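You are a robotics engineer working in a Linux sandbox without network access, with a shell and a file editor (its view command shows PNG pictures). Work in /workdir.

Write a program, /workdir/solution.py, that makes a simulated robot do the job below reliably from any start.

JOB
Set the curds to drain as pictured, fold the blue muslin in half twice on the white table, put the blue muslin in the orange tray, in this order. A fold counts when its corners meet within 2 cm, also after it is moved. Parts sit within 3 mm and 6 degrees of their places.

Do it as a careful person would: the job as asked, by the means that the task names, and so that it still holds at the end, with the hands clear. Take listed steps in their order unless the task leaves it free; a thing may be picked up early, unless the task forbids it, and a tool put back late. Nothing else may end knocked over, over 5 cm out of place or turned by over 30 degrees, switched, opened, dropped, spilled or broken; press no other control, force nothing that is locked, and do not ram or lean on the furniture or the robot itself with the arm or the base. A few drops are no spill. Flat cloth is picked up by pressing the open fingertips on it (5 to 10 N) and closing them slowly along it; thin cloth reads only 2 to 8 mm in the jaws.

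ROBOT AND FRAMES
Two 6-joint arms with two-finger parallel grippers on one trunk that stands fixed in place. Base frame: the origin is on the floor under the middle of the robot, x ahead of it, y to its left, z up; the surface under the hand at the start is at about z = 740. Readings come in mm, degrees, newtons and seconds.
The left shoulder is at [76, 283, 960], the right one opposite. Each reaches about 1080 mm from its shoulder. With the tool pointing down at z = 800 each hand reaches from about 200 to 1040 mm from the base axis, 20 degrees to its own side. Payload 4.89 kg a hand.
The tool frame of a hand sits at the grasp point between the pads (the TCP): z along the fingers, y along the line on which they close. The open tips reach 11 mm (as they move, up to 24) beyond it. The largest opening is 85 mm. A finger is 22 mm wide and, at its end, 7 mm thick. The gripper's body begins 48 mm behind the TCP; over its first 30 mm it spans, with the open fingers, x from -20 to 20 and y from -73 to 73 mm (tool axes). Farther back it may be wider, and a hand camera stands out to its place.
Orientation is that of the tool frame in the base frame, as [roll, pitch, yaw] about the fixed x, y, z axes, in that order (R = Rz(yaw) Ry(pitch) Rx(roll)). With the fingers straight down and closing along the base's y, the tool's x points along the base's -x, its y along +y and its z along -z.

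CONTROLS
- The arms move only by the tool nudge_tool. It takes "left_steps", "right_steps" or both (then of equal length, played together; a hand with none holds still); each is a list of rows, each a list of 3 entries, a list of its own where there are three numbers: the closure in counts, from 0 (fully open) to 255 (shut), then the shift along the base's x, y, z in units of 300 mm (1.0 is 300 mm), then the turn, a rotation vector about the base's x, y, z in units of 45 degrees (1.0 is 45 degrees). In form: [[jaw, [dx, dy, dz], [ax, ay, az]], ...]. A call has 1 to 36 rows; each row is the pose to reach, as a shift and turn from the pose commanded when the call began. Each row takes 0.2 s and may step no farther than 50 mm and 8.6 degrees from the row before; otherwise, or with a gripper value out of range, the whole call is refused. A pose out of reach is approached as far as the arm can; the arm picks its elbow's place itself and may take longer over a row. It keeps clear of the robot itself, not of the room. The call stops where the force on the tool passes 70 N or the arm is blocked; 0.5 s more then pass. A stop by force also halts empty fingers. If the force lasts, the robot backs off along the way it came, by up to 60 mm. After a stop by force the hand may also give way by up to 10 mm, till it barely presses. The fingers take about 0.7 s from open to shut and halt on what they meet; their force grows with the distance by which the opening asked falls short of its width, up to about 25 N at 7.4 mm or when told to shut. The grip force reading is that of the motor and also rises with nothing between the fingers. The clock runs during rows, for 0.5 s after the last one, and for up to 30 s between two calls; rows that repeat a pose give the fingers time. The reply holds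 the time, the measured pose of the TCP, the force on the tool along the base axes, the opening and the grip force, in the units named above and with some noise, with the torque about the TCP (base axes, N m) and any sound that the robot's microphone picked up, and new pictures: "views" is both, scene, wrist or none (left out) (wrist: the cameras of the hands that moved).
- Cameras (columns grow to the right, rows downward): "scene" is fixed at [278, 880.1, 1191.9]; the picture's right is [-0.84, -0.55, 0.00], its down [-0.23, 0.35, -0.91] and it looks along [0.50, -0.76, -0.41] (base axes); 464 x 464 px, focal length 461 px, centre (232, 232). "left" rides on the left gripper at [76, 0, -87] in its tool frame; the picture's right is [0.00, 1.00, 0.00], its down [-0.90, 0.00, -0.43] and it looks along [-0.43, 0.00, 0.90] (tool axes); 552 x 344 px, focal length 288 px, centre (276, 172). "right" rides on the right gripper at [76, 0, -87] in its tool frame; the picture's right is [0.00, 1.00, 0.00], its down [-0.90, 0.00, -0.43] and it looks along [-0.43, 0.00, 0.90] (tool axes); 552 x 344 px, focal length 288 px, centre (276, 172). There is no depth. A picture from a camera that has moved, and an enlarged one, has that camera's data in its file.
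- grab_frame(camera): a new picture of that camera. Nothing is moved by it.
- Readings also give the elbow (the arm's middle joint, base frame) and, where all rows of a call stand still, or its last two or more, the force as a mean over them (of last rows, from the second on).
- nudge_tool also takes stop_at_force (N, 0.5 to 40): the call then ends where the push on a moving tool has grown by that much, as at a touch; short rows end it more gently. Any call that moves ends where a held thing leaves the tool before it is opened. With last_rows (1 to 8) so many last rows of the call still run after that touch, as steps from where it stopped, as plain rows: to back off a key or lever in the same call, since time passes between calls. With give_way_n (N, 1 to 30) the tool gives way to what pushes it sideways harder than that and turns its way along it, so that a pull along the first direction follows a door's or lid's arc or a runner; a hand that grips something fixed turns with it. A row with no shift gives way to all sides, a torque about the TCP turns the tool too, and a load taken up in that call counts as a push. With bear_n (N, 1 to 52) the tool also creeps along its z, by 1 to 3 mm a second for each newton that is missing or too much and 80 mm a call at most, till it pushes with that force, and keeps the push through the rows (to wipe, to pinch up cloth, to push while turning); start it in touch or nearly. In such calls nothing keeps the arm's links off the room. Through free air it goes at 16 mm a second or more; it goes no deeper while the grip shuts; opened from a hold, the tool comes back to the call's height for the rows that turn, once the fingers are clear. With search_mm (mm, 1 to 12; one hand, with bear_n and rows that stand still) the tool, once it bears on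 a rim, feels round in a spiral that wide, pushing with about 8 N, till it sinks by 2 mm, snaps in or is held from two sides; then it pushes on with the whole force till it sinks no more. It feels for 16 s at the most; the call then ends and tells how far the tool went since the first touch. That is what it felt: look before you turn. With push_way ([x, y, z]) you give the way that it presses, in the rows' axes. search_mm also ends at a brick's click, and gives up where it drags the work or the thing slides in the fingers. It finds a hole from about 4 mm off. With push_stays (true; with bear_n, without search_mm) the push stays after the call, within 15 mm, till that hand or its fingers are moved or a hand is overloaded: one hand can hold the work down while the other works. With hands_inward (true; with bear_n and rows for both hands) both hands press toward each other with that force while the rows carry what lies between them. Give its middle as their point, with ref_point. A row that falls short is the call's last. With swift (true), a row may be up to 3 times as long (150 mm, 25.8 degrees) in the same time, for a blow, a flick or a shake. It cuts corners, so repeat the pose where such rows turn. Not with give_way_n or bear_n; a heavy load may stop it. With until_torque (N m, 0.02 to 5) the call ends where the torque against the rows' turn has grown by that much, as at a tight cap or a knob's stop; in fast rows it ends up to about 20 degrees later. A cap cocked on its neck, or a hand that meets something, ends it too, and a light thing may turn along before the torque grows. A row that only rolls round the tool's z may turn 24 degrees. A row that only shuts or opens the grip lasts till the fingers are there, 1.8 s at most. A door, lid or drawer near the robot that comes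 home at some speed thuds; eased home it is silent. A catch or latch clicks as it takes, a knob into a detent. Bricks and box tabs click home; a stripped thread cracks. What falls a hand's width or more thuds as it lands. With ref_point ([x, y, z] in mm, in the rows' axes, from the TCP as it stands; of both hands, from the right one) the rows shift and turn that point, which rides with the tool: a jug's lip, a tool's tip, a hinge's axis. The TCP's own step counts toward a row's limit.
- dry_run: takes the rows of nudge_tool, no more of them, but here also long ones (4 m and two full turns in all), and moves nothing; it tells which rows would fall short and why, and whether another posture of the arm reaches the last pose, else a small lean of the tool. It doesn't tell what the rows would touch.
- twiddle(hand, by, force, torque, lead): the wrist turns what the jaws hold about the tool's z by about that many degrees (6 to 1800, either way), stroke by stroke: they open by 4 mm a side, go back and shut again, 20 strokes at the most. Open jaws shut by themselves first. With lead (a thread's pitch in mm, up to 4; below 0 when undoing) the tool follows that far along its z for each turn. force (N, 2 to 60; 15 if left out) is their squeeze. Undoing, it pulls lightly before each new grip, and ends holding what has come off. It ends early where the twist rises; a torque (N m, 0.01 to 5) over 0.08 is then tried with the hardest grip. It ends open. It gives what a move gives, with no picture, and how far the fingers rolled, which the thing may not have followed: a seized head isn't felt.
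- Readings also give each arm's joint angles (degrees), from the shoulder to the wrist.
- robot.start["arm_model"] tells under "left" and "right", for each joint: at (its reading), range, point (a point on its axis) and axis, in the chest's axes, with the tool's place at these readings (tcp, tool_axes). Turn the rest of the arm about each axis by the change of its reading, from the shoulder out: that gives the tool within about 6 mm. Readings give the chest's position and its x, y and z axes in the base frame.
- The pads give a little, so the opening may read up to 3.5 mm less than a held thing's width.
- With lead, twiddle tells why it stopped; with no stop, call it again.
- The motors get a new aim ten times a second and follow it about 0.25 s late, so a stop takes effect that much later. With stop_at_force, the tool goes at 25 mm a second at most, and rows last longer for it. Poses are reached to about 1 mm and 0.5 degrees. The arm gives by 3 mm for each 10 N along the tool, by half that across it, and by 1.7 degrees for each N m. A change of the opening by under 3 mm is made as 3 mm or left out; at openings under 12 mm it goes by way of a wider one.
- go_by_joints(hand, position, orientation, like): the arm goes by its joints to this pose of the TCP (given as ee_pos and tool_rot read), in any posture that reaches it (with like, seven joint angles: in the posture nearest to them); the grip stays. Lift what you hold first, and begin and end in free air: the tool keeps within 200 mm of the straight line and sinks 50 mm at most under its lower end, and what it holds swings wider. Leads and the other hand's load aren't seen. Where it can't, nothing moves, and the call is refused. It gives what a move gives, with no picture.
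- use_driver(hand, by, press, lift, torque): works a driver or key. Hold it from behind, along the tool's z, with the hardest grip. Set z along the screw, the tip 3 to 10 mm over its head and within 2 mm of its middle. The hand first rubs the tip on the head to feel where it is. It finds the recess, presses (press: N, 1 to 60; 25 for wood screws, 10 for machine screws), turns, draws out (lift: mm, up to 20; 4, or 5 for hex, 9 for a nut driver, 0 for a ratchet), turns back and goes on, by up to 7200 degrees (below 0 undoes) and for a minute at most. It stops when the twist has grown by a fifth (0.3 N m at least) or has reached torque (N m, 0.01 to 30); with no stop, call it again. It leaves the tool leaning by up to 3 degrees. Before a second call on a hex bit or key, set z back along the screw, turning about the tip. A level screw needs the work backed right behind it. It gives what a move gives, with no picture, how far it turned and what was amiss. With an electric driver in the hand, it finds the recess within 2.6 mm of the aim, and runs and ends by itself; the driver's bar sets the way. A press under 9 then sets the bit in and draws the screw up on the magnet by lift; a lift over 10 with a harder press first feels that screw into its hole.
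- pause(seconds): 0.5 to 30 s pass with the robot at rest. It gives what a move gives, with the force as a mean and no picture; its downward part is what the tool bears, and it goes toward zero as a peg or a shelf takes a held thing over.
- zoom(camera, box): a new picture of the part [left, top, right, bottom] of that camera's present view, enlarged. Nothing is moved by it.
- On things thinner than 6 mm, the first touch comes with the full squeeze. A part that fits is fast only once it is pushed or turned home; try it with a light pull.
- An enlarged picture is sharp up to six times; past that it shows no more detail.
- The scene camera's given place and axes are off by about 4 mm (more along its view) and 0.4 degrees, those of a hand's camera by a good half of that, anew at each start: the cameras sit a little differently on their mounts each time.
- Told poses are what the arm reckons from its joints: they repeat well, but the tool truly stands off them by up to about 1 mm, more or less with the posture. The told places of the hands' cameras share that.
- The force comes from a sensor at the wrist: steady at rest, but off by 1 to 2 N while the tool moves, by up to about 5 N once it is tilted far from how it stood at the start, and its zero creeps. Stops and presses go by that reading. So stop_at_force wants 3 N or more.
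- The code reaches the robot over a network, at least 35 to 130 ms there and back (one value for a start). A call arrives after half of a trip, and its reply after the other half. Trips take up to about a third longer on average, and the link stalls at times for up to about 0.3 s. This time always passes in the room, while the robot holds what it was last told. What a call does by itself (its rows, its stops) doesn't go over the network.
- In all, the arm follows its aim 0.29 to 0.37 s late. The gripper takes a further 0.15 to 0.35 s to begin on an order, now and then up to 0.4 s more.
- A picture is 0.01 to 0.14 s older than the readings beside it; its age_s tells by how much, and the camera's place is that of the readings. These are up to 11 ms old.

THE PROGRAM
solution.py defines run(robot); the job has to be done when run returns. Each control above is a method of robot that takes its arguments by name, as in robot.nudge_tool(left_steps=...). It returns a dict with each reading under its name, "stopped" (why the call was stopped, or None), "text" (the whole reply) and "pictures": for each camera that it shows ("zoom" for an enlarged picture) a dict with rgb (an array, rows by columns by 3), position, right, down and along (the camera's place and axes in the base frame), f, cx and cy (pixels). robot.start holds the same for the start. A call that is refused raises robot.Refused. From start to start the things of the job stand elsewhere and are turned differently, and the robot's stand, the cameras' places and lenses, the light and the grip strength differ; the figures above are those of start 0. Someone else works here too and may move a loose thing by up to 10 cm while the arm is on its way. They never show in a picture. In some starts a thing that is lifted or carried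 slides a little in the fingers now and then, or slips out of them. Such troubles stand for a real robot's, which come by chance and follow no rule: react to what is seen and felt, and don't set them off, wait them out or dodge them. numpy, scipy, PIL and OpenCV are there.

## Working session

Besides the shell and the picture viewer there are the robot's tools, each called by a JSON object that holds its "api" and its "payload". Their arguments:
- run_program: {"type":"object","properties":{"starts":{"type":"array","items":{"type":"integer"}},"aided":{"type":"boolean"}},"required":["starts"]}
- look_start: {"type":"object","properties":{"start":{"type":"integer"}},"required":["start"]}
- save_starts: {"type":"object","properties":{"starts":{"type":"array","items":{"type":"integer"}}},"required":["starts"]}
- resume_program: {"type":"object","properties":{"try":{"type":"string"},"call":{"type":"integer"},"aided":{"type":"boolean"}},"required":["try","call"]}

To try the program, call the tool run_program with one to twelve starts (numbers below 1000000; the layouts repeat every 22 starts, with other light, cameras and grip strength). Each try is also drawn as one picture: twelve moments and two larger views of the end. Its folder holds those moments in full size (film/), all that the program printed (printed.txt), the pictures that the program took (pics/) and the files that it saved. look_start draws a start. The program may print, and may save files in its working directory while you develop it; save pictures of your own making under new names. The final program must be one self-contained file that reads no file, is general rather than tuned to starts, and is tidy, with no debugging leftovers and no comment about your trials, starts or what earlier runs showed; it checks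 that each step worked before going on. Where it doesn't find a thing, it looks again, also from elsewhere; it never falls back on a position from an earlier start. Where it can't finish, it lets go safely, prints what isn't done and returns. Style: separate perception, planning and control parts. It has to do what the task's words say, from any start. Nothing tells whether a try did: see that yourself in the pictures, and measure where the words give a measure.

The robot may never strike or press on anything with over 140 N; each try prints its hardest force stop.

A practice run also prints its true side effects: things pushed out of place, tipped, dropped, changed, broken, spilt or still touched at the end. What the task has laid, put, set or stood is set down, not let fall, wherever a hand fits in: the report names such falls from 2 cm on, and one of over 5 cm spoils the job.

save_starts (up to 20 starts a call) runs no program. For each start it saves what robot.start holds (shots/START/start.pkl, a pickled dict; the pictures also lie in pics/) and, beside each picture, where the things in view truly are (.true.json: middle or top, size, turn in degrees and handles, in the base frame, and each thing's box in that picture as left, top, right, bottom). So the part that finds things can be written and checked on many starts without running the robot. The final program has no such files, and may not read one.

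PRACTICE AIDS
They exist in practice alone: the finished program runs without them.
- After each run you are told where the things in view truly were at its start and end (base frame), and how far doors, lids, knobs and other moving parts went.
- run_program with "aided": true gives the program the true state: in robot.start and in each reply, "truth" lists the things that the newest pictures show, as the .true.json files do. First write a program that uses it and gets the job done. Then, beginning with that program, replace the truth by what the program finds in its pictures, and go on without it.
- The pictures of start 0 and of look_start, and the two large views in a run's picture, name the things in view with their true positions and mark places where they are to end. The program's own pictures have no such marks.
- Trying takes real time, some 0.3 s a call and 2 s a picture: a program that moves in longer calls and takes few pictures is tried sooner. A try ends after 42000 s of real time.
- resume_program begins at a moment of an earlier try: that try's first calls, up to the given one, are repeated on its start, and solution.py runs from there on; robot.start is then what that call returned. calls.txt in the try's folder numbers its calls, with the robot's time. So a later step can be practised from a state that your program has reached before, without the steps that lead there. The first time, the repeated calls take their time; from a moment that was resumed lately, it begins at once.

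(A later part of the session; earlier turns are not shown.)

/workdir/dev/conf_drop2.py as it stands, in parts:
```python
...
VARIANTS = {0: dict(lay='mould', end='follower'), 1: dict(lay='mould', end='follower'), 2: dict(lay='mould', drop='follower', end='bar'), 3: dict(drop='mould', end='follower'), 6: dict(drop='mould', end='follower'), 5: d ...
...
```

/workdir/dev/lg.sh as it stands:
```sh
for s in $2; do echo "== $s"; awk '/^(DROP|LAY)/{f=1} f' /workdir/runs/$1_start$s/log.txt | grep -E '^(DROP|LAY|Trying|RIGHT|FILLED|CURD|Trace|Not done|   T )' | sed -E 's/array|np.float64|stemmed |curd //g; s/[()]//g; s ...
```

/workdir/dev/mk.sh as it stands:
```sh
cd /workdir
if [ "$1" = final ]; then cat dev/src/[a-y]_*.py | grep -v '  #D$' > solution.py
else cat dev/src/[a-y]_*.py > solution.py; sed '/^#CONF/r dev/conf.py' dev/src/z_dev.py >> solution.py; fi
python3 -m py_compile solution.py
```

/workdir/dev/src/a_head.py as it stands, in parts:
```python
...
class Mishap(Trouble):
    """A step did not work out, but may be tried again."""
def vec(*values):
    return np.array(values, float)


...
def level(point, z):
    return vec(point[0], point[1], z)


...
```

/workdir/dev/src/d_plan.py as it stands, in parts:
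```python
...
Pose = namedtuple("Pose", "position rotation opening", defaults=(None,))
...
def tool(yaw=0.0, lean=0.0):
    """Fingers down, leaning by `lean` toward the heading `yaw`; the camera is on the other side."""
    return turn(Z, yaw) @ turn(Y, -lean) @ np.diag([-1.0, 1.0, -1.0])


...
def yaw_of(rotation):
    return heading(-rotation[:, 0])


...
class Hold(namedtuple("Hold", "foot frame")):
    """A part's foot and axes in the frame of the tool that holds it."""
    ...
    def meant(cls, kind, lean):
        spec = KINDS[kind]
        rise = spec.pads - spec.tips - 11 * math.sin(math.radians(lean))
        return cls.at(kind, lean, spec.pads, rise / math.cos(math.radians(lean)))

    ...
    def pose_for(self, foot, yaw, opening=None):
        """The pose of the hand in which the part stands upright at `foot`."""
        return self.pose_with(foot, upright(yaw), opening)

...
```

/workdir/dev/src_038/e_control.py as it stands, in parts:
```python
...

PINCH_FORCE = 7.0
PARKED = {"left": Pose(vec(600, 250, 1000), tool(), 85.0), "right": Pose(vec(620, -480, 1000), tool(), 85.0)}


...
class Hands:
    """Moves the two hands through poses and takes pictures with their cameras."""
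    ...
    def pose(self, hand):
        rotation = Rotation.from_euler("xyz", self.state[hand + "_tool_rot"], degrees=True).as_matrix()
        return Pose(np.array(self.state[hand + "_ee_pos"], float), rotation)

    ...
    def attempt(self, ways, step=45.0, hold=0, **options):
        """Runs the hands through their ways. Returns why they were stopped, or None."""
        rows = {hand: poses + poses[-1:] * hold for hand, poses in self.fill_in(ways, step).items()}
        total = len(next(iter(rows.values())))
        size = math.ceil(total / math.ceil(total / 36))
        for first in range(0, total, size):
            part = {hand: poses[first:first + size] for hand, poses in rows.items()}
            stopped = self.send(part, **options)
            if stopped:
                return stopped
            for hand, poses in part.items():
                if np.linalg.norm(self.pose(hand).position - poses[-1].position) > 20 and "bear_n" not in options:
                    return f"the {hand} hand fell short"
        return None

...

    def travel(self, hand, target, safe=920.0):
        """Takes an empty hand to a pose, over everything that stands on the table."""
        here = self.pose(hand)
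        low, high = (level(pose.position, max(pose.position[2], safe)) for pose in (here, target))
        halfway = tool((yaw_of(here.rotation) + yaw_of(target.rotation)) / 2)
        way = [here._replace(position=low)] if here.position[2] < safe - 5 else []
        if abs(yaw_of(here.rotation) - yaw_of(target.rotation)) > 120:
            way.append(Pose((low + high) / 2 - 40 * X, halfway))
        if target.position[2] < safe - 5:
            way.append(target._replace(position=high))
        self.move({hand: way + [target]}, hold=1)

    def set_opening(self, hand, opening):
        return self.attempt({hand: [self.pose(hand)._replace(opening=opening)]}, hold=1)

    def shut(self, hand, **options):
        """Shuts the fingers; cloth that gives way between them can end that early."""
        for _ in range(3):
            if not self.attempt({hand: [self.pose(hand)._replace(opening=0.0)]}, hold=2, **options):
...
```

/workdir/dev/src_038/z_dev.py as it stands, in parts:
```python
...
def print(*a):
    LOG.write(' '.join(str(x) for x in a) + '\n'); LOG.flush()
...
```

{"api": "run_program", "payload": {"starts": [0,1,2,3,4,5,6,7,8,10], "aided": true}}

```text
start 0: the program ran to its end; ended at 289 s after 161 calls; force stops 0; side effects: none; picture: runs/041_start0/film.png
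truly, at the start (base frame, mm): green curd mould middle [851.0, 190.0, 770.0], turned -96.0 degrees; stemmed follower middle [787.0, 323.0, 770.0], turned -85.0 degrees; ring weight middle [772.0, 421.0, 750.0], turned -90.0 degrees; yellow curd mould middle [937.0, 199.0, 770.0], turned -91.0 degrees; stemmed follower middle [772.0, 215.0, 770.0], turned -78.0 degrees; ring weight middle [865.0, 404.0, 750.0], turned -60.0 degrees; red curd mould middle [652.0, 107.0, 770.0], turned -90.0 degrees; stemmed follower middle [888.0, 331.0, 770.0], turned -89.0 degrees; ring weight middle [954.0, 401.0, 750.0], turned -82.0 degrees; pressing bar middle [679.0, 297.0, 746.0], turned -73.0 degrees; blue muslin middle [836.0, -121.0, 740.0], its own corners [[681.0, 38.0, 741.0], [678.0, -265.0, 741.0], [982.0, -273.0, 741.0], [984.0, 29.0, 742.0]], 100% lying open; white table top [950.0, -70.0, 740.0], turned -90.0 degrees; cloth tray top [800.0, -436.0, 744.0], turned -72.0 degrees; orange tray middle [800.0, -436.0, 755.0], turned -72.0 degrees
truly, at the end (base frame, mm): green curd mould middle [758.0, 105.0, 778.0], turned -82.0 degrees; stemmed follower middle [787.0, 323.0, 770.0], turned -85.0 degrees; ring weight middle [772.0, 421.0, 750.0], turned -90.0 degrees; yellow curd mould middle [845.0, 105.0, 778.0], turned -91.0 degrees; stemmed follower middle [772.0, 215.0, 770.0], turned -78.0 degrees; ring weight middle [865.0, 404.0, 750.0], turned -60.0 degrees; red curd mould middle [931.0, 106.0, 778.0], turned -97.0 degrees; stemmed follower middle [888.0, 331.0, 770.0], turned -89.0 degrees; ring weight middle [954.0, 401.0, 750.0], turned -82.0 degrees; pressing bar middle [679.0, 297.0, 746.0], turned -73.0 degrees; blue muslin middle [836.0, -121.0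, 740.0], its own corners [[681.0, 38.0, 741.0], [678.0, -265.0, 741.0], [982.0, -273.0, 741.0], [984.0, 29.0, 742.0]], 100% lying open; white table top [950.0, -70.0, 740.0], turned -90.0 degrees; cloth tray top [800.0, -436.0, 744.0], turned -72.0 degrees; leaflet middle [1113.0, 174.0, 873.0], turned -92.0 degrees; orange tray middle [800.0, -436.0, 755.0], turned -72.0 degrees

start 1: the program ran to its end; ended at 294 s after 160 calls; force stops 0; side effects: none; picture: runs/041_start1/film.png
truly, at the start (base frame, mm): green curd mould middle [849.0, 198.0, 770.0], turned -85.0 degrees; stemmed follower middle [720.0, 286.0, 770.0], turned -89.0 degrees; ring weight middle [759.0, 383.0, 750.0], turned -80.0 degrees; yellow curd mould middle [942.0, 202.0, 770.0], turned -111.0 degrees; stemmed follower middle [790.0, 273.0, 770.0], turned -89.0 degrees; ring weight middle [845.0, 362.0, 750.0], turned -90.0 degrees; red curd mould middle [758.0, 185.0, 770.0], turned -64.0 degrees; stemmed follower middle [916.0, 291.0, 770.0], turned -80.0 degrees; ring weight middle [954.0, 367.0, 750.0], turned -109.0 degrees; pressing bar middle [657.0, 266.0, 746.0], turned -92.0 degrees; blue muslin middle [836.0, -121.0, 740.0], its own corners [[681.0, 38.0, 741.0], [678.0, -265.0, 741.0], [982.0, -273.0, 741.0], [984.0, 29.0, 742.0]], 100% lying open; white table top [950.0, -70.0, 740.0], turned -90.0 degrees; cloth tray top [919.0, -432.0, 744.0], turned -94.0 degrees
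truly, at the end (base frame, mm): green curd mould middle [760.0, 105.0, 778.0], turned -106.0 degrees; stemmed follower middle [720.0, 286.0, 770.0], turned -89.0 degrees; ring weight middle [759.0, 383.0, 750.0], turned -80.0 degrees; yellow curd mould middle [845.0, 105.0, 778.0], turned -110.0 degrees; stemmed follower middle [790.0, 273.0, 770.0], turned -89.0 degrees; ring weight middle [845.0, 362.0, 750.0], turned -90.0 degrees; red curd mould middle [931.0, 106.0, 778.0], turned -45.0 degrees; stemmed follower middle [916.0, 291.0, 770.0], turned -80.0 degrees; ring weight middle [954.0, 367.0, 750.0], turned -109.0 degrees; pressing bar middle [657.0, 266.0, 746.0], turned -92.0 degrees; blue muslin middle [836.0, -121.0, 740.0], its own corners [[681.0, 38.0, 741.0], [678.0, -265.0, 741.0], [982.0, -273.0, 741.0], [984.0, 29.0, 742.0]], 100% lying open; white table top [950.0, -70.0, 740.0], turned -90.0 degrees; cloth tray top [919.0, -432.0, 744.0], turned -94.0 degrees; leaflet middle [1128.0, 163.0, 873.0], turned -99.0 degrees; orange tray middle [919.0, -432.0, 755.0], turned -94.0 degrees

start 2: the program ran to its end; ended at 223 s after 127 calls; force stops 0; side effects: none; picture: runs/041_start2/film.png
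truly, at the start (base frame, mm): green curd mould middle [851.0, 185.0, 770.0], turned -101.0 degrees; stemmed follower middle [767.0, 240.0, 770.0], turned -111.0 degrees; ring weight middle [766.0, 361.0, 750.0], turned -80.0 degrees; yellow curd mould middle [939.0, 213.0, 770.0], turned -82.0 degrees; stemmed follower middle [842.0, 299.0, 770.0], turned -86.0 degrees; ring weight middle [844.0, 393.0, 750.0], turned -66.0 degrees; red curd mould middle [676.0, 99.0, 770.0], turned -75.0 degrees; stemmed follower middle [952.0, 295.0, 770.0], turned -97.0 degrees; ring weight middle [936.0, 370.0, 750.0], turned -78.0 degrees; pressing bar middle [689.0, 309.0, 746.0], turned -84.0 degrees; blue muslin middle [836.0, -121.0, 740.0], its own corners [[681.0, 38.0, 741.0], [678.0, -265.0, 741.0], [982.0, -273.0, 741.0], [984.0, 29.0, 742.0]], 100% lying open; white table top [950.0, -70.0, 740.0], turned -90.0 degrees; cloth tray top [947.0, -468.0, 744.0], turned -124.0 degrees
truly, at the end (base frame, mm): green curd mould middle [760.0, 105.0, 778.0], turned -104.0 degrees; stemmed follower middle [767.0, 240.0, 770.0], turned -111.0 degrees; yellow curd mould middle [845.0, 105.0, 778.0], turned -81.0 degrees; red curd mould middle [908.0, 449.0, 769.0], turned 177.0 degrees; pressing bar middle [689.0, 309.0, 746.0], turned -84.0 degrees; blue muslin middle [836.0, -121.0, 740.0], its own corners [[681.0, 38.0, 741.0], [678.0, -265.0, 741.0], [982.0, -273.0, 741.0], [984.0, 29.0, 742.0]], 100% lying open; white table top [950.0, -70.0, 740.0], turned -90.0 degrees; cloth tray top [947.0, -468.0, 744.0], turned -124.0 degrees; leaflet middle [1119.0, 135.0, 873.0], turned -83.0 degrees; orange tray middle [947.0, -468.0, 755.0], turned -124.0 degrees

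start 3: the program ran to its end; ended at 337 s after 185 calls; force stops 0; side effects: none; picture: runs/041_start3/film.png
truly, at the start (base frame, mm): green curd mould middle [847.0, 181.0, 770.0], turned -78.0 degrees; stemmed follower middle [749.0, 284.0, 770.0], turned -84.0 degrees; ring weight middle [766.0, 387.0, 750.0], turned -63.0 degrees; yellow curd mould middle [938.0, 202.0, 770.0], turned -104.0 degrees; stemmed follower middle [874.0, 311.0, 770.0], turned -86.0 degrees; ring weight middle [855.0, 408.0, 750.0], turned -119.0 degrees; red curd mould middle [752.0, 192.0, 770.0], turned -90.0 degrees; stemmed follower middle [1021.0, 283.0, 770.0], turned -80.0 degrees; ring weight middle [956.0, 383.0, 750.0], turned -77.0 degrees; pressing bar middle [682.0, 245.0, 746.0], turned -85.0 degrees; blue muslin middle [836.0, -121.0, 740.0], its own corners [[681.0, 38.0, 741.0], [678.0, -265.0, 741.0], [982.0, -273.0, 741.0], [984.0, 29.0, 742.0]], 100% lying open; white table top [950.0, -70.0, 740.0], turned -90.0 degrees; cloth tray top [867.0, -447.0, 744.0], turned -114.0 degrees; old wedge middle [717.0, 764.0, 752.0], turned 10.0 degrees; mustard portion middle [600.0, 765.0, 752.0], turned -90.0 degrees
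truly, at the end (base frame, mm): green curd mould middle [760.0, 105.0, 778.0], turned -57.0 degrees; stemmed follower middle [749.0, 284.0, 770.0], turned -84.0 degrees; ring weight middle [766.0, 387.0, 750.0], turned -63.0 degrees; yellow curd mould middle [846.0, 105.0, 778.0], turned -67.0 degrees; stemmed follower middle [874.0, 311.0, 770.0], turned -86.0 degrees; ring weight middle [855.0, 408.0, 750.0], turned -119.0 degrees; red curd mould middle [930.0, 105.0, 778.0], turned -113.0 degrees; stemmed follower middle [1021.0, 283.0, 770.0], turned -80.0 degrees; ring weight middle [956.0, 383.0, 750.0], turned -77.0 degrees; pressing bar middle [682.0, 245.0, 746.0], turned -85.0 degrees; blue muslin middle [836.0, -121.0, 740.0], its own corners [[681.0, 38.0, 741.0], [678.0, -265.0, 741.0], [982.0, -273.0, 741.0], [984.0, 29.0, 742.0]], 100% lying open; white table top [950.0, -70.0, 740.0], turned -90.0 degrees; cloth tray top [867.0, -447.0, 744.0], turned -114.0 degrees; leaflet middle [1113.0, -7.0, 873.0], turned -86.0 degrees; orange tray middle [867.0, -447.0, 755.0], turned -114.0 degrees

start 4: the program ran to its end; ended at 302 s after 173 calls; force stops 0; side effects: none; picture: runs/041_start4/film.png
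truly, at the start (base frame, mm): green curd mould middle [850.0, 182.0, 770.0], turned -93.0 degrees; stemmed follower middle [752.0, 331.0, 770.0], turned -62.0 degrees; ring weight middle [841.0, 433.0, 750.0], turned -109.0 degrees; yellow curd mould middle [941.0, 187.0, 770.0], turned -105.0 degrees; stemmed follower middle [855.0, 262.0, 770.0], turned -91.0 degrees; ring weight middle [864.0, 361.0, 750.0], turned -74.0 degrees; red curd mould middle [765.0, 194.0, 770.0], turned -88.0 degrees; stemmed follower middle [945.0, 280.0, 770.0], turned -70.0 degrees; ring weight middle [970.0, 400.0, 750.0], turned -108.0 degrees; pressing bar middle [661.0, 228.0, 746.0], turned -76.0 degrees; blue muslin middle [836.0, -121.0, 740.0], its own corners [[681.0, 38.0, 741.0], [678.0, -265.0, 741.0], [982.0, -273.0, 741.0], [984.0, 30.0, 742.0]], 100% lying open; white table top [950.0, -70.0, 740.0], turned -90.0 degrees; cloth tray top [872.0, -462.0, 744.0], turned -65.0 degrees
truly, at the end (base frame, mm): green curd mould middle [759.0, 104.0, 778.0], turned -93.0 degrees; stemmed follower middle [845.0, 105.0, 822.0], turned -63.0 degrees; ring weight middle [841.0, 433.0, 750.0], turned -109.0 degrees; yellow curd mould middle [845.0, 105.0, 778.0], turned -105.0 degrees; stemmed follower middle [759.0, 104.0, 822.0], turned 98.0 degrees; ring weight middle [864.0, 361.0, 750.0], turned -74.0 degrees; red curd mould middle [931.0, 105.0, 778.0], turned -58.0 degrees; stemmed follower middle [930.0, 105.0, 822.0], turned -71.0 degrees; ring weight middle [970.0, 400.0, 750.0], turned -108.0 degrees; pressing bar middle [661.0, 228.0, 746.0], turned -76.0 degrees; blue muslin middle [836.0, -121.0, 740.0], its own corners [[681.0, 38.0, 741.0], [678.0, -265.0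, 741.0], [982.0, -273.0, 741.0], [984.0, 30.0, 742.0]], 100% lying open; white table top [950.0, -70.0, 740.0], turned -90.0 degrees; cloth tray top [872.0, -462.0, 744.0], turned -65.0 degrees; orange tray middle [872.0, -462.0, 755.0], turned -65.0 degrees; leaflet middle [1101.0, 139.0, 873.0], turned -91.0 degrees

start 5: the program ran to its end; ended at 400 s after 227 calls; force stops 0; side effects: none; picture: runs/041_start5/film.png
truly, at the start (base frame, mm): green curd mould middle [851.0, 174.0, 770.0], turned -85.0 degrees; stemmed follower middle [766.0, 305.0, 770.0], turned -88.0 degrees; ring weight middle [817.0, 431.0, 750.0], turned -87.0 degrees; yellow curd mould middle [956.0, 181.0, 770.0], turned -68.0 degrees; stemmed follower middle [853.0, 277.0, 770.0], turned -88.0 degrees; ring weight middle [877.0, 357.0, 750.0], turned -95.0 degrees; red curd mould middle [756.0, 189.0, 770.0], turned -116.0 degrees; stemmed follower middle [937.0, 280.0, 770.0], turned -80.0 degrees; ring weight middle [957.0, 356.0, 750.0], turned -86.0 degrees; pressing bar middle [651.0, 303.0, 746.0], turned -95.0 degrees; blue muslin middle [836.0, -121.0, 740.0], its own corners [[681.0, 38.0, 741.0], [678.0, -265.0, 741.0], [982.0, -273.0, 741.0], [984.0, 29.0, 742.0]], 100% lying open; white table top [950.0, -70.0, 740.0], turned -90.0 degrees; cloth tray top [883.0, -441.0, 744.0], turned -122.0 degrees; orange tray middle [883.0, -441.0, 755.0], turned -122.0 degrees
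truly, at the end (base frame, mm): green curd mould middle [759.0, 105.0, 778.0], turned -61.0 degrees; stemmed follower middle [759.0, 105.0, 822.0], turned -88.0 degrees; ring weight middle [817.0, 431.0, 750.0], turned -87.0 degrees; yellow curd mould middle [845.0, 105.0, 778.0], turned -68.0 degrees; stemmed follower middle [845.0, 105.0, 822.0], turned -88.0 degrees; ring weight middle [877.0, 357.0, 750.0], turned -95.0 degrees; red curd mould middle [931.0, 105.0, 778.0], turned -137.0 degrees; stemmed follower middle [930.0, 105.0, 822.0], turned -80.0 degrees; ring weight middle [957.0, 356.0, 750.0], turned -86.0 degrees; pressing bar middle [651.0, 303.0, 746.0], turned -95.0 degrees; blue muslin middle [836.0, -121.0, 740.0], its own corners [[681.0, 38.0, 741.0], [678.0, -265.0, 741.0], [982.0, -273.0, 741.0], [984.0, 29.0, 742.0]], 100% lying open; white table top [950.0, -70.0, 740.0], turned -90.0 degrees; cloth tray top [883.0, -441.0, 744.0], turned -122.0 degrees; orange tray middle [883.0, -441.0, 755.0], turned -122.0 degrees; leaflet middle [1123.0, 143.0, 873.0], turned -90.0 degrees

start 6: the program ran to its end; ended at 290 s after 163 calls; force stops 0; side effects: none; picture: runs/041_start6/film.png
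truly, at the start (base frame, mm): green curd mould middle [840.0, 195.0, 770.0], turned -87.0 degrees; stemmed follower middle [778.0, 302.0, 770.0], turned -106.0 degrees; ring weight middle [783.0, 402.0, 750.0], turned -92.0 degrees; yellow curd mould middle [949.0, 184.0, 770.0], turned -100.0 degrees; stemmed follower middle [878.0, 339.0, 770.0], turned -91.0 degrees; ring weight middle [867.0, 416.0, 750.0], turned -71.0 degrees; red curd mould middle [761.0, 195.0, 770.0], turned -80.0 degrees; stemmed follower middle [938.0, 259.0, 770.0], turned -90.0 degrees; ring weight middle [962.0, 377.0, 750.0], turned -114.0 degrees; pressing bar middle [661.0, 225.0, 746.0], turned -87.0 degrees; blue muslin middle [836.0, -121.0, 740.0], its own corners [[681.0, 38.0, 741.0], [678.0, -265.0, 741.0], [982.0, -273.0, 741.0], [984.0, 29.0, 742.0]], 100% lying open; white table top [950.0, -70.0, 740.0], turned -90.0 degrees; cloth tray top [820.0, -440.0, 744.0], turned -105.0 degrees; mustard portion middle [600.0, 765.0, 752.0], turned -90.0 degrees
truly, at the end (base frame, mm): green curd mould middle [759.0, 106.0, 778.0], turned -85.0 degrees; stemmed follower middle [778.0, 302.0, 770.0], turned -106.0 degrees; ring weight middle [783.0, 402.0, 750.0], turned -92.0 degrees; yellow curd mould middle [845.0, 106.0, 778.0], turned -105.0 degrees; stemmed follower middle [878.0, 339.0, 770.0], turned -91.0 degrees; ring weight middle [867.0, 416.0, 750.0], turned -71.0 degrees; red curd mould middle [931.0, 106.0, 778.0], turned -124.0 degrees; stemmed follower middle [938.0, 259.0, 770.0], turned -90.0 degrees; ring weight middle [962.0, 377.0, 750.0], turned -114.0 degrees; pressing bar middle [661.0, 225.0, 746.0], turned -87.0 degrees; blue muslin middle [836.0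, -121.0, 740.0], its own corners [[681.0, 38.0, 741.0], [678.0, -265.0, 741.0], [982.0, -273.0, 741.0], [984.0, 29.0, 742.0]], 100% lying open; white table top [950.0, -70.0, 740.0], turned -90.0 degrees; cloth tray top [820.0, -440.0, 744.0], turned -105.0 degrees; leaflet middle [1117.0, 188.0, 873.0], turned -94.0 degrees; orange tray middle [820.0, -440.0, 755.0], turned -105.0 degrees

start 7: the program ran to its end; ended at 476 s after 250 calls; force stops 0; side effects: none; picture: runs/041_start7/film.png
truly, at the start (base frame, mm): green curd mould middle [847.0, 216.0, 770.0], turned -88.0 degrees; stemmed follower middle [755.0, 280.0, 770.0], turned -100.0 degrees; ring weight middle [864.0, 441.0, 750.0], turned -77.0 degrees; yellow curd mould middle [936.0, 212.0, 770.0], turned -105.0 degrees; stemmed follower middle [857.0, 341.0, 770.0], turned -81.0 degrees; ring weight middle [756.0, 361.0, 750.0], turned -81.0 degrees; red curd mould middle [660.0, 95.0, 770.0], turned -75.0 degrees; stemmed follower middle [1011.0, 325.0, 770.0], turned -99.0 degrees; ring weight middle [921.0, 378.0, 750.0], turned -90.0 degrees; pressing bar middle [686.0, 258.0, 746.0], turned -93.0 degrees; blue muslin middle [836.0, -121.0, 740.0], its own corners [[681.0, 38.0, 741.0], [678.0, -265.0, 741.0], [982.0, -273.0, 741.0], [984.0, 29.0, 742.0]], 100% lying open; white table top [950.0, -70.0, 740.0], turned -90.0 degrees; cloth tray top [937.0, -432.0, 744.0], turned -76.0 degrees
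truly, at the end (base frame, mm): green curd mould middle [759.0, 105.0, 778.0], turned -88.0 degrees; stemmed follower middle [845.0, 104.0, 822.0], turned -128.0 degrees; ring weight middle [864.0, 441.0, 750.0], turned -77.0 degrees; yellow curd mould middle [845.0, 105.0, 778.0], turned -104.0 degrees; stemmed follower middle [931.0, 105.0, 822.0], turned -81.0 degrees; ring weight middle [756.0, 361.0, 750.0], turned -81.0 degrees; red curd mould middle [931.0, 105.0, 778.0], turned -76.0 degrees; stemmed follower middle [1035.0, 187.0, 755.0], turned 55.0 degrees; ring weight middle [921.0, 378.0, 750.0], turned -90.0 degrees; pressing bar middle [686.0, 258.0, 746.0], turned -93.0 degrees; blue muslin middle [836.0, -121.0, 740.0], its own corners [[681.0, 38.0, 741.0], [678.0, -265.0, 741.0], [982.0, -273.0, 741.0], [984.0, 29.0, 742.0]], 100% lying open; white table top [950.0, -70.0, 740.0], turned -90.0 degrees; cloth tray top [937.0, -432.0, 744.0], turned -76.0 degrees; orange tray middle [937.0, -432.0, 755.0], turned -76.0 degrees; leaflet middle [1160.0, -9.0, 873.0], turned -98.0 degrees

start 8: the program ran to its end; ended at 533 s after 324 calls; force stops 0; side effects: none; picture: runs/041_start8/film.png
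truly, at the start (base frame, mm): green curd mould middle [840.0, 215.0, 770.0], turned -90.0 degrees; stemmed follower middle [771.0, 309.0, 770.0], turned -79.0 degrees; ring weight middle [791.0, 405.0, 750.0], turned -107.0 degrees; yellow curd mould middle [938.0, 185.0, 770.0], turned -110.0 degrees; stemmed follower middle [854.0, 304.0, 770.0], turned -89.0 degrees; ring weight middle [855.0, 388.0, 750.0], turned -91.0 degrees; red curd mould middle [752.0, 208.0, 770.0], turned -106.0 degrees; stemmed follower middle [962.0, 296.0, 770.0], turned -91.0 degrees; ring weight middle [929.0, 385.0, 750.0], turned -115.0 degrees; pressing bar middle [666.0, 274.0, 746.0], turned -93.0 degrees; blue muslin middle [836.0, -121.0, 740.0], its own corners [[681.0, 38.0, 741.0], [678.0, -265.0, 741.0], [982.0, -273.0, 741.0], [984.0, 29.0, 742.0]], 100% lying open; white table top [950.0, -70.0, 740.0], turned -90.0 degrees; cloth tray top [786.0, -426.0, 744.0], turned -103.0 degrees; old wedge middle [717.0, 764.0, 752.0], turned 10.0 degrees
truly, at the end (base frame, mm): green curd mould middle [759.0, 104.0, 778.0], turned -90.0 degrees; stemmed follower middle [758.0, 104.0, 822.0], turned -79.0 degrees; ring weight middle [758.0, 104.0, 833.0], turned 111.0 degrees; yellow curd mould middle [845.0, 105.0, 778.0], turned -92.0 degrees; stemmed follower middle [845.0, 104.0, 822.0], turned -90.0 degrees; ring weight middle [845.0, 104.0, 833.0], turned -97.0 degrees; red curd mould middle [931.0, 105.0, 778.0], turned -69.0 degrees; stemmed follower middle [930.0, 104.0, 822.0], turned -92.0 degrees; ring weight middle [930.0, 105.0, 833.0], turned 157.0 degrees; pressing bar middle [845.0, 102.0, 817.0], turned -180.0 degrees; blue muslin middle [836.0, -121.0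, 740.0], its own corners [[681.0, 38.0, 741.0], [678.0, -265.0, 741.0], [982.0, -273.0, 741.0], [984.0, 29.0, 742.0]], 100% lying open; white table top [950.0, -70.0, 740.0], turned -90.0 degrees; cloth tray top [786.0, -426.0, 744.0], turned -103.0 degrees; orange tray middle [786.0, -426.0, 755.0], turned -103.0 degrees; leaflet middle [1145.0, 155.0, 873.0], turned -79.0 degrees

start 10: the program ran to its end; ended at 324 s after 197 calls; force stops 0; side effects: none; picture: runs/041_start10/film.png
truly, at the start (base frame, mm): green curd mould middle [854.0, 186.0, 770.0], turned -90.0 degrees; stemmed follower middle [781.0, 291.0, 770.0], turned -109.0 degrees; ring weight middle [848.0, 442.0, 750.0], turned -80.0 degrees; yellow curd mould middle [950.0, 187.0, 770.0], turned -105.0 degrees; stemmed follower middle [861.0, 289.0, 770.0], turned -99.0 degrees; ring weight middle [783.0, 366.0, 750.0], turned -81.0 degrees; red curd mould middle [755.0, 205.0, 770.0], turned -89.0 degrees; stemmed follower middle [955.0, 281.0, 770.0], turned -83.0 degrees; ring weight middle [957.0, 375.0, 750.0], turned -82.0 degrees; pressing bar middle [634.0, 242.0, 746.0], turned -91.0 degrees; blue muslin middle [836.0, -121.0, 740.0], its own corners [[681.0, 38.0, 741.0], [678.0, -265.0, 741.0], [982.0, -273.0, 741.0], [984.0, 29.0, 742.0]], 100% lying open; white table top [950.0, -70.0, 740.0], turned -90.0 degrees; cloth tray top [800.0, -442.0, 744.0], turned -120.0 degrees
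truly, at the end (base frame, mm): green curd mould middle [759.0, 105.0, 778.0], turned -90.0 degrees; stemmed follower middle [845.0, 105.0, 822.0], turned 130.0 degrees; ring weight middle [848.0, 442.0, 750.0], turned -80.0 degrees; yellow curd mould middle [845.0, 105.0, 778.0], turned -106.0 degrees; stemmed follower middle [931.0, 105.0, 822.0], turned -99.0 degrees; ring weight middle [783.0, 366.0, 750.0], turned -81.0 degrees; red curd mould middle [931.0, 104.0, 778.0], turned -89.0 degrees; stemmed follower middle [760.0, 105.0, 822.0], turned -144.0 degrees; ring weight middle [957.0, 375.0, 750.0], turned -82.0 degrees; pressing bar middle [634.0, 242.0, 746.0], turned -91.0 degrees; blue muslin middle [836.0, -121.0, 740.0], its own corners [[681.0, 38.0, 741.0], [678.0, -265.0, 741.0], [982.0, -273.0, 741.0], [984.0, 29.0, 742.0]], 100% lying open; white table top [950.0, -70.0, 740.0], turned -90.0 degrees; cloth tray top [800.0, -442.0, 744.0], turned -120.0 degrees; orange tray middle [800.0, -442.0, 755.0], turned -120.0 degrees; leaflet middle [1106.0, 179.0, 873.0], turned -89.0 degrees
```

```bash
cd /workdir; sh dev/lg.sh 041 "0 1 2 3 4"
```

```text
== 0
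LAY green mould [693 426 740 ] -53
 T green mould [698, 420, 769] -140 tilt 90
Trying again: laid
CURD 0 65
 T mustard portion [600, 765, 752] -90 tilt 0
 T old wedge [717, 764, 752] 10 tilt 0
CURD 59 -59
RIGHT [697 419 769 ] [ 63 -77 -0 ] [700 460 740.] [[710, 405, 774], -59, [-54, 46, -69], [694, 460 , 789], -0, [ 70, 0 , -70]]
 T green mould [758, 105, 778] -82 tilt 0
FILLED green mould
LAY yellow mould [980 330 740 ] 101
 T yellow mould [938, 200, 821] -91 tilt 0
Trying again: the left hand fell short
 T yellow mould [845, 105, 778] -91 tilt 0
FILLED yellow mould
LAY red mould [985 203 740 ] 107
 T red mould [984, 201, 769] 17 tilt 90
 T leaflet [1113, 174, 873] -92 tilt 0
Trying again: laid
CURD 0 0
CURD 0 95
RIGHT [983 201 769 ] [-29 95 -0] [900 226 740.] [[976, 220, 773], 92, [ 36, -69, -62], [895, 227, 790 ], -15, [ 62, -16, -76]]
 T red mould [931, 106, 778] -97 tilt 0
FILLED red mould
Not done: setting the curds to drain; study over.
== 1
LAY green mould [712 440 740 ] -79
 T green mould [720, 434, 769] -169 tilt 90
Trying again: laid
CURD 0 74
 T mustard portion [600, 765, 752] -90 tilt 0
 T old wedge [717, 764, 752] 10 tilt 0
CURD 72 -47
RIGHT [720 433 769 ] [ 18 -98 0] [880 460 740.] [[722, 413, 773], -64, [ 0, 77, -62], [875, 460, 790.], -0, [ 64, 0 , -76]]
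 T green mould [760, 105, 778] -106 tilt 0
FILLED green mould
LAY yellow mould [856 436 740 ] -94
 T yellow mould [943, 202, 770] -111 tilt 0
Trying again: the left hand fell short
 T yellow mould [845, 105, 778] -110 tilt 0
FILLED yellow mould
 T red mould [757, 185, 770] -64 tilt 0
LAY red mould [989 225 740 ] 114
 T red mould [986, 227, 769] 21 tilt 90
Trying again: laid
CURD 0 0
CURD 100 0
RIGHT [985 227 769 ] [-35 93 -0 ] [880 460 740.] [[979, 245, 774], 118, [ 11, -64, -75], [874, 460, 789.], -0, [ 76, 0 , -64]]
 T red mould [931, 106, 778] -45 tilt 0
FILLED red mould
Not done: setting the curds to drain; study over.
== 2
LAY green mould [821 454 740 ] -112
 T ring weight [844, 392, 750] -66 tilt 0
 T old wedge [717, 764, 752] 10 tilt 0
 T green mould [809, 450, 769] 156 tilt 90
Trying again: laid
CURD 84 0
 T mustard portion [600, 765, 752] -90 tilt 0
CURD 158 0
RIGHT [809 450 769 ] [-39 -91 0] [750 460 740.] [[800, 433, 774], -99, [ 46, 49, -73], [744, 460, 789.], -0, [ 76, 0 , -64]]
 T green mould [760, 105, 778] -104 tilt 0
FILLED green mould
LAY yellow mould [994 380 740 ] 106
 T yellow mould [940, 213, 770] -81 tilt 0
Trying again: the left hand fell short
 T yellow mould [845, 105, 778] -81 tilt 0
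FILLED yellow mould
 T red mould [676, 100, 770] -75 tilt 0
LAY red mould [916 452 740 ] -95
 T red mould [908, 449, 769] 177 tilt 90
Trying again: laid
Not done: setting the curds to drain; the left hand fell short.
== 3
DROP green mould 19 24 [777 120 786 ]
 T green mould [784, 118, 790] -70 tilt 0
Trying again: the green mould is not in the fingers
RIGHT [784 117 788] [ 0 2 100 ] [700 460 740.] [[784, 117, 810], -12, [ -0, -2, -100 ], [700 , 460 , 791], -0, [ 0, 0, -100.]]
 T green mould [760, 105, 778] -57 tilt 0
FILLED green mould
 T yellow mould [854, 232, 770] -102 tilt 0
Trying again: the yellow mould is not in the fingers
DROP yellow mould 11 40 [850 143 776 ]
 T yellow mould [831, 203, 769] -178 tilt 90
Trying again: the yellow mould is not in the fingers
CURD 17 -33
CURD 30 0
RIGHT [831 202 769] [-4 99 -0] [700 460 740.] [[832, 221, 774], -74, [-18, -65, -73], [706, 460, 789.], -0, [-76, 0 , -64]]
 T yellow mould [846, 105, 778] -67 tilt 0
FILLED yellow mould
 T red mould [753, 193, 770] -90 tilt 0
DROP red mould 20 50 [918 152 776 ]
 T red mould [938, 198, 769] -2 tilt 90
Trying again: the red mould is not in the fingers
CURD 0 0
CURD -27 0
RIGHT [938 198 769] [ 4 99 0] [700 460 740.] [[937, 217, 774], 75, [ 16, -64, -74], [694, 460, 789.], -0, [ 76, 0 , -64]]
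 T red mould [930, 105, 778] -113 tilt 0
FILLED red mould
Not done: setting the curds to drain; study over.
== 4
LAY follower [897 422 740 ] -110
 T follower [920, 423, 756] -177 tilt 109
Trying again: laid
 T follower [930, 105, 822] -70 tilt 0
FILLED follower
 T follower [845, 105, 822] -62 tilt 0
FILLED follower
Trying again: no follower is in sight
Trying again: no follower is in sight
 T old wedge [717, 764, 752] 10 tilt 0
RIGHT [918 421 755] [-30 -89 -31] [770 317 740.] [[913, 407, 768], 71, [ 23, 65 , -72], [774, 325, 786], 59, [-41 , -70, -57]]
 T follower [759, 104, 822] 98 tilt 0
FILLED follower
Not done: setting the curds to drain; study over.
```

```bash
cd /workdir; sh dev/lg.sh 041 "5 6 7 8 10"
```

```text
== 5
DROP green mould 20 19 [774 116 786 ]
 T green mould [759, 106, 778] -61 tilt 0
Trying again: the green mould is not in the fingers
FILLED green mould
 T yellow mould [861, 203, 770] -67 tilt 0
Trying again: the yellow mould is not in the fingers
DROP yellow mould 20 17 [847 121 776 ]
 T yellow mould [852, 120, 790] -68 tilt 7
Trying again: the yellow mould is not in the fingers
RIGHT [852 120 789] [-4 -8 99] [720 460 740.] [[851, 118, 810], -0, [ 4, 8 , -99], [720 , 460 , 791], -0, [ 0, 0, -100.]]
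 T mustard portion [600, 765, 752] -90 tilt 0
 T yellow mould [845, 105, 778] -68 tilt 0
 T old wedge [717, 764, 752] 10 tilt 0
FILLED yellow mould
DROP red mould 21 38 [922 142 776 ]
 T red mould [940, 200, 769] 2 tilt 90
Trying again: the red mould is not in the fingers
 T red mould [942, 201, 769] 2 tilt 90
CURD 0 0
CURD 101 0
RIGHT [942 200 769 ] [ -3 100 0] [720 460 740.] [[941, 218, 775], 90, [ 4, -49, -86], [722, 460 , 793], -0, [ 76, 0 , -64]]
 T red mould [931, 105, 778] -137 tilt 0
FILLED red mould
LAY follower [990 243 740 ] 99
 T follower [938, 280, 770] -80 tilt 0
Trying again: the left hand fell short
 T follower [930, 105, 822] -80 tilt 0
FILLED follower
 T follower [845, 105, 822] -88 tilt 0
FILLED follower
 T follower [759, 105, 822] -88 tilt 0
 T green mould [759, 105, 778] -61 tilt 0
FILLED follower
Not done: setting the curds to drain; study over.
== 6
DROP green mould 13 39 [796 116 776 ]
 T green mould [795, 110, 790] -85 tilt 0
Trying again: the green mould is not in the fingers
RIGHT [796 109 788] [ -1 1 100 ] [700 460 740.] [[795, 110 , 810], 0, [ 1 , -1, -100 ], [700 , 460 , 791], -0, [ 0, 0, -100.]]
 T old wedge [717, 764, 752] 10 tilt 0
 T green mould [759, 106, 778] -85 tilt 0
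FILLED green mould
DROP yellow mould 20 47 [846 151 776 ]
 T yellow mould [846, 137, 790] -105 tilt 0
Trying again: the yellow mould is not in the fingers
RIGHT [846 136 789] [ -2 1 100 ] [700 460 740.] [[845, 136, 811], 0, [ 2, -1, -100 ], [700 , 460 , 791], -0, [ 0, 0, -100.]]
 T yellow mould [845, 106, 778] -105 tilt 0
FILLED yellow mould
 T red mould [761, 196, 770] -80 tilt 0
DROP red mould 21 38 [923 142 776 ]
 T red mould [929, 199, 769] 4 tilt 90
Trying again: the red mould is not in the fingers
CURD 0 0
CURD 73 0
RIGHT [929 199 769] [-5 99 -1] [700 460 740.] [[926, 216, 775], 86, [ 26, -41, -86], [701, 460 , 792], -0, [ 81, 0 , -57]]
 T red mould [931, 106, 778] -124 tilt 0
FILLED red mould
Not done: setting the curds to drain; study over.
== 7
DROP follower 19 31 [947 130 824 ]
 T follower [951, 124, 838] -105 tilt 0
Trying again: the follower is not in the fingers
 T follower [931, 105, 822] -81 tilt 0
FILLED follower
DROP follower 22 34 [837 137 824 ]
 T follower [845, 104, 822] -128 tilt 0
Trying again: the follower is not in the fingers
FILLED follower
 T follower [1035, 187, 755] 55 tilt 109
Trying again: the follower is not in the fingers
RIGHT [1036 186 755] [ 93 -14 -31] [820 278 740.] None
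Trying again: there is no room to grip the stray follower
RIGHT [1036 185 755] [ 93 -15 -31] [820 278 740.] None
Trying again: there is no room to grip the stray follower
RIGHT [1036 186 755] [ 93 -15 -31] [820 278 740.] None
Trying again: there is no room to grip the stray follower
RIGHT [1036 186 755] [ 93 -14 -31] [820 278 740.] None
Trying again: there is no room to grip the stray follower
RIGHT [1036 186 755] [ 93 -16 -31] [820 278 740.] None
Trying again: there is no room to grip the stray follower
RIGHT [1036 186 755] [ 93 -13 -31] [820 278 740.] None
Trying again: there is no room to grip the stray follower
Not done: setting the curds to drain; a follower could not be put in its place.
== 8
DROP green mould 21 17 [769 118 776 ]
 T green mould [761, 107, 787] -86 tilt 27
Trying again: the green mould is not in the fingers
RIGHT [761 106 785] [-29 -28 91] [700 460 740.] [[754, 100, 805], -2, [ 29, 28 , -91], [700 , 460 , 791], -0, [ 0, 0, -100.]]
 T green mould [759, 104, 778] -90 tilt 0
FILLED green mould
 T yellow mould [938, 184, 770] -110 tilt 0
DROP yellow mould 22 25 [843 130 776 ]
 T yellow mould [845, 105, 778] -92 tilt 0
Trying again: the yellow mould is not in the fingers
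FILLED yellow mould
 T red mould [753, 207, 770] -106 tilt 0
DROP red mould 22 31 [916 132 776 ]
 T red mould [930, 107, 786] -111 tilt 23
Trying again: the red mould is not in the fingers
Trying again: no red mould is in sight
RIGHT [930 106 785] [ 18 -30 93] [700 460 740.] [[932, 102, 806], -43, [ 12, 1, -99], [696, 460 , 791 ], -0, [ 42, 0 , -90]]
 T red mould [931, 105, 778] -67 tilt 0
FILLED red mould
 T follower [930, 105, 822] -91 tilt 0
FILLED follower
 T follower [844, 104, 822] -88 tilt 0
FILLED follower
 T follower [758, 104, 822] -79 tilt 0
FILLED follower
 T follower [931, 105, 822] -91 tilt 0
 T pressing bar [846, 104, 817] -180 tilt 0
FILLED bar
 T ring weight [929, 384, 750] -115 tilt 0
DROP weight 18 25 [930 130 868 ]
 T ring weight [947, 184, 750] 96 tilt 180
 T follower [931, 104, 822] -93 tilt 0
 T pressing bar [845, 104, 817] 179 tilt 0
Trying again: the weight is not in the fingers
 T ring weight [930, 105, 833] 157 tilt 180
 T follower [930, 104, 822] -93 tilt 0
FILLED weight
 T ring weight [855, 387, 750] -91 tilt 0
DROP weight 21 22 [846 127 868 ]
 T ring weight [812, 191, 750] -156 tilt 180
 T follower [844, 105, 822] -90 tilt 0
 T pressing bar [845, 103, 817] 179 tilt 0
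Trying again: the weight is not in the fingers
 T ring weight [845, 104, 833] -97 tilt 180
 T follower [845, 105, 822] -90 tilt 0
FILLED weight
 T ring weight [791, 406, 750] -106 tilt 0
DROP weight 18 31 [767 134 868 ]
 T ring weight [777, 165, 754] 30 tilt 168
 T pressing bar [845, 102, 817] -180 tilt 0
Trying again: the weight is not in the fingers
 T ring weight [758, 104, 833] 111 tilt 180
FILLED weight
== 10
DROP follower 21 35 [934 139 824 ]
 T follower [974, 312, 756] 62 tilt 109
Trying again: the follower is not in the fingers
RIGHT [971 313 755] [ 20 92 -32] [700 421 740.] [[971, 321, 773], 77, [ 1, -33, -94], [711, 421 , 792], -0, [ 76, 0 , -64]]
 T follower [931, 105, 822] -99 tilt 0
FILLED follower
DROP follower 20 33 [834 135 824 ]
 T yellow mould [845, 106, 778] -106 tilt 0
 T follower [736, 283, 756] -178 tilt 109
Trying again: the follower is not in the fingers
RIGHT [735 283 755] [-53 78 -31] [800 265 740.] [[728, 294, 771 ], 124, [ 29 , -47, -83], [797, 266, 789], -29, [ 70, -41 , -57]]
 T follower [845, 105, 822] 130 tilt 0
FILLED follower
 T follower [685, 418, 770] -137 tilt 0
DROP follower 17 47 [737 146 824 ]
 T follower [738, 204, 770] -144 tilt 0
Trying again: stopped in row 17 left hand: the held thing left the tool; the commanded pose is now the measured one
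 T follower [760, 105, 822] -144 tilt 0
FILLED follower
Not done: setting the curds to drain; study over.
```

```bash
cd /workdir; tail -25 runs/041_start2/log.txt | cut -c1-220; grep -n "fell short" -B6 runs/041_start0/log.txt | cut -c1-220 | head -30
```

```text
FILLED yellow mould
#110 197.4 left [674.9, 100.1, 916.1] [-179.8, 6.0, 180.0] F [-0.1, 0.5, -0.8] w 85.2 0.1  
PART Part(kind='red mould', foot=array([676.5,  99.8, 740. ]), direction=0.0) Grasp(pick_yaw=np.float64(0.0), place_yaw=np.float64(0.0), lean=np.float64(6.0))
#113 198.9 left [675.8, 99.3, 825.9] [179.8, 6.0, 179.9] F [0.0, 0.4, 0.6] w 70.4 0.1  
#114 201.0 left [676.2, 100.4, 790.9] [179.8, 6.0, 179.9] F [0.1, 0.2, 0.3] w 70.4 0.0  
#115 203.0 left [676.1, 100.3, 790.7] [179.8, 6.0, 179.9] F [-0.1, 0.5, 0.0] w 56.0 28.8  
   T red curd mould [676, 100, 770] -75.0 tilt 0
KEEP 8 held red mould
HELD red mould [ 1. -1.  0.] 0.55
LAY red mould [916.9 452.5 740. ] -95
#118 208.5 left [916.5, 452.2, 799.7] [179.9, -54.9, 85.4] F [-0.8, 0.6, -0.1] w 56.0 28.5  
   T red curd mould [918, 470, 789] -177.0 tilt 61
#119 210.6 left [917.3, 452.2, 789.5] [179.9, -55.2, 85.5] F [-1.0, 0.4, 2.4] w 56.0 28.6 stopped in row 8 (left hand): the force on the tool changed  
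   T red curd mould [918, 470, 779] -177.0 tilt 61
#120 212.1 left [917.3, 452.2, 789.6] [179.8, -55.2, 85.5] F [-1.3, 0.4, 1.7] w 72.4 0.1  
   T red curd mould [908, 449, 769] 177.0 tilt 90
#121 213.8 left [913.3, 402.9, 844.1] [179.8, -55.2, 85.5] F [-1.1, 0.3, 0.4] w 72.4 0.1  
#122 215.2 left [913.3, 403.1, 843.7] [179.8, -55.2, 85.5] F [-1.2, 0.6, 1.1] w 80.4 0.0  
#123 217.5 left [915.7, 427.9, 954.1] [179.7, -55.3, 85.5] F [-0.9, 0.7, 0.1] w 85.2 0.0  
Trying again: laid
#124 219.7 left [908.1, 290.2, 934.0] [163.3, -25.8, 132.6] F [-0.9, -0.2, 0.3] w 85.2 0.0  
Not done: setting the curds to drain; the left hand fell short.
#125 220.8 left [908.1, 289.9, 934.3] [163.3, -25.8, 132.6] F [-0.8, -0.2, 0.3] w 85.2 0.0  
#126 221.6 left [907.0, 286.6, 941.5] [163.1, -25.6, 132.5] F [-0.9, 0.3, 0.5] w 85.2 0.1  
#127 223.1 left [907.2, 286.6, 959.2] [-179.9, -0.4, 132.5] F [-0.4, 0.3, -0.3] w 85.2 0.1  
116-   T yellow curd mould [937, 200, 890] -91.0 tilt 0
117-#82 140.7 left [936.9, 200.2, 841.9] [180.0, 2.8, -179.9] F [-0.7, 0.6, -0.5] w 58.1 23.4  
118-   T yellow curd mould [938, 200, 821] -91.0 tilt 0
119-#83 146.8 left [936.6, 199.2, 790.5] [179.8, 3.3, -179.9] F [-1.0, 0.5, 0.9] w 58.1 23.8 stopped in row 28 (left hand): the force on the tool changed 
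120-#84 148.3 left [936.6, 199.2, 790.5] [179.8, 3.3, -179.9] F [-0.7, 0.4, 0.4] w 66.4 0.2  
121-#85 149.9 left [911.2, 199.8, 900.9] [179.8, 3.5, -179.9] F [-0.8, 0.0, -0.2] w 85.1 0.0  
122:Trying again: the left hand fell short
```

```bash
cd /workdir; cp -r dev/src dev/src_041; python3 - <<'E'
import re
p='dev/src/e_control.py'; s=open(p).read()
s=s.replace('''PINCH_FORCE = 7.0
''','''PINCH_FORCE = 7.0
FELL_SHORT = "a hand fell short of its pose"
''')
s=s.replace('''return f"the {hand} hand fell short"''','''return FELL_SHORT''')
old=s[s.index('    def travel('):s.index('    def set_opening(')]
new='''    def travel(self, hand, target, safe=920.0):
        """Takes a hand to a pose, over everything that stands on the table.
        Where the straight way leaves the arm's reach, it goes by way of a place nearer to the robot."""
        here = self.pose(hand)
        low, high = (level(pose.position, max(pose.position[2], safe)) for pose in (here, target))
        halfway = tool((yaw_of(here.rotation) + yaw_of(target.rotation)) / 2)
        rise = [here._replace(position=low)] if here.position[2] < safe - 5 else []
        if abs(yaw_of(here.rotation) - yaw_of(target.rotation)) > 120:
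            rise.append(Pose((low + high) / 2 - 40 * X, halfway))
        descent = [target._replace(position=high), target] if target.position[2] < safe - 5 else [target]
        stopped = self.attempt({hand: rise + descent}, hold=1)
        if stopped == FELL_SHORT:
            nearer = vec(min(high[0], 750), high[1], max(high[2], 950))
            stopped = self.attempt({hand: [Pose(nearer, halfway)] + descent}, hold=1)
        if stopped:
            raise Mishap(stopped)

'''
s=s.replace(old,new)
open(p,'w').write(s)
E
grep -n "124" runs/041_start2/calls.txt | head -3 | cut -c1-600; sed -n '1,3p' runs/041_start2/calls.txt | cut -c1-300
```

```text
72:72 124.8 s nudge_tool
73:73 124.9 s grab_frame
124:124 219.7 s nudge_tool
1 2.5 s nudge_tool
2 5.7 s nudge_tool
3 5.8 s grab_frame
```

```bash
cd /workdir; cat > dev/conf.py <<'E'
MODE = "press"; TUNE = {}; VARIANTS = {}
def run(robot):
    hands = Hands(robot)
    pose = Hold.meant("red mould", 12).pose_for(vec(931, 105, 748) + 110 * Z - 25 * X, 0)
    hands.travel("left", Pose(*pose[:2], 85.0), 895.0)
    print(pose.position, hands.pose("left").position, hands.state["text"][:400])
E
sh dev/mk.sh
```

```text
(no output)
```

{"api": "resume_program", "payload": {"try": "runs/041_start2", "call": 123, "aided": true}}

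```text
start 2: the program ran to its end; ended at 223 s after 2 calls; force stops 0; side effects: none; picture: runs/042_start2/film.png
truly, at the start (base frame, mm): green curd mould middle [851.0, 185.0, 770.0], turned -101.0 degrees; stemmed follower middle [767.0, 240.0, 770.0], turned -111.0 degrees; ring weight middle [766.0, 361.0, 750.0], turned -80.0 degrees; yellow curd mould middle [939.0, 213.0, 770.0], turned -82.0 degrees; stemmed follower middle [842.0, 299.0, 770.0], turned -86.0 degrees; ring weight middle [844.0, 393.0, 750.0], turned -66.0 degrees; red curd mould middle [676.0, 99.0, 770.0], turned -75.0 degrees; stemmed follower middle [952.0, 295.0, 770.0], turned -97.0 degrees; ring weight middle [936.0, 370.0, 750.0], turned -78.0 degrees; pressing bar middle [689.0, 309.0, 746.0], turned -84.0 degrees; blue muslin middle [836.0, -121.0, 740.0], its own corners [[681.0, 38.0, 741.0], [678.0, -265.0, 741.0], [982.0, -273.0, 741.0], [984.0, 29.0, 742.0]], 100% lying open; white table top [950.0, -70.0, 740.0], turned -90.0 degrees; cloth tray top [947.0, -468.0, 744.0], turned -124.0 degrees
truly, at the end (base frame, mm): green curd mould middle [760.0, 105.0, 778.0], turned -104.0 degrees; stemmed follower middle [767.0, 240.0, 770.0], turned -111.0 degrees; ring weight middle [766.0, 361.0, 750.0], turned -80.0 degrees; yellow curd mould middle [845.0, 105.0, 778.0], turned -81.0 degrees; stemmed follower middle [842.0, 299.0, 770.0], turned -86.0 degrees; ring weight middle [844.0, 392.0, 750.0], turned -66.0 degrees; red curd mould middle [908.0, 449.0, 769.0], turned 177.0 degrees; stemmed follower middle [952.0, 295.0, 770.0], turned -97.0 degrees; ring weight middle [936.0, 370.0, 750.0], turned -78.0 degrees; pressing bar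 middle [689.0, 309.0, 746.0], turned -84.0 degrees; blue muslin middle [836.0, -121.0, 740.0], its own corners [[681.0, 38.0, 741.0], [678.0, -265.0, 741.0], [982.0, -273.0, 741.0], [984.0, 29.0, 742.0]], 100% lying open; white table top [950.0, -70.0, 740.0], turned -90.0 degrees; cloth tray top [947.0, -468.0, 744.0], turned -124.0 degrees; leaflet middle [1119.0, 135.0, 873.0], turned -83.0 degrees; orange tray middle [947.0, -468.0, 755.0], turned -124.0 degrees
```

```bash
cd /workdir; cat runs/042_start2/log.txt | cut -c1-700; sh dev/mk.sh final; cp solution.py dev/final_043.py; wc solution.py; grep -n "#D\|KEEP\|NOTE\|MODE" solution.py; python3 -m pyflakes solution.py 2>&1 | head; awk 'length>135' solution.py | wc -l
```

```text
VAR {}
   CLOTH [[681, 38, 741], [678, -265, 741], [982, -273, 741], [984, 29, 742]] 742.0 1.0
#1 219.5 left [908.0, 290.2, 934.8] [163.3, -25.8, 132.6] F [-0.5, 0.3, 0.9] w 85.2 0.0  
#2 223.1 left [905.4, 105.2, 908.4] [179.8, 11.8, 179.8] F [-0.6, 0.7, 0.2] w 85.2 0.1  
[904.8 105.  909.6] [905.4 105.2 908.4] time: 223.1
left_ee_pos: [905.4, 105.2, 908.4]
left_tool_rot: [179.8, 11.8, 179.8]
left_force: [-0.6, 0.7, 0.2]
left_ft_torque: [-0.08, -0.1, -0.01]
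left_grip_width: 85.2
left_grasp_force: 0.1
left_joint angles: [12.6, 57.9, 0.0, 41.0, 110.4, 92.7, 12.2]
left_elbow: [409.9, 335.1, 1186.0]
right_ee_pos: [620.1, -479.6, 1000.0]
right_tool_rot: [180.0, 0.0, 179.9]
right_force: [0.1, 0.0, -0.3]
right_
 1548  9871 79380 solution.py
python3.13: No module named pyflakes
0
```

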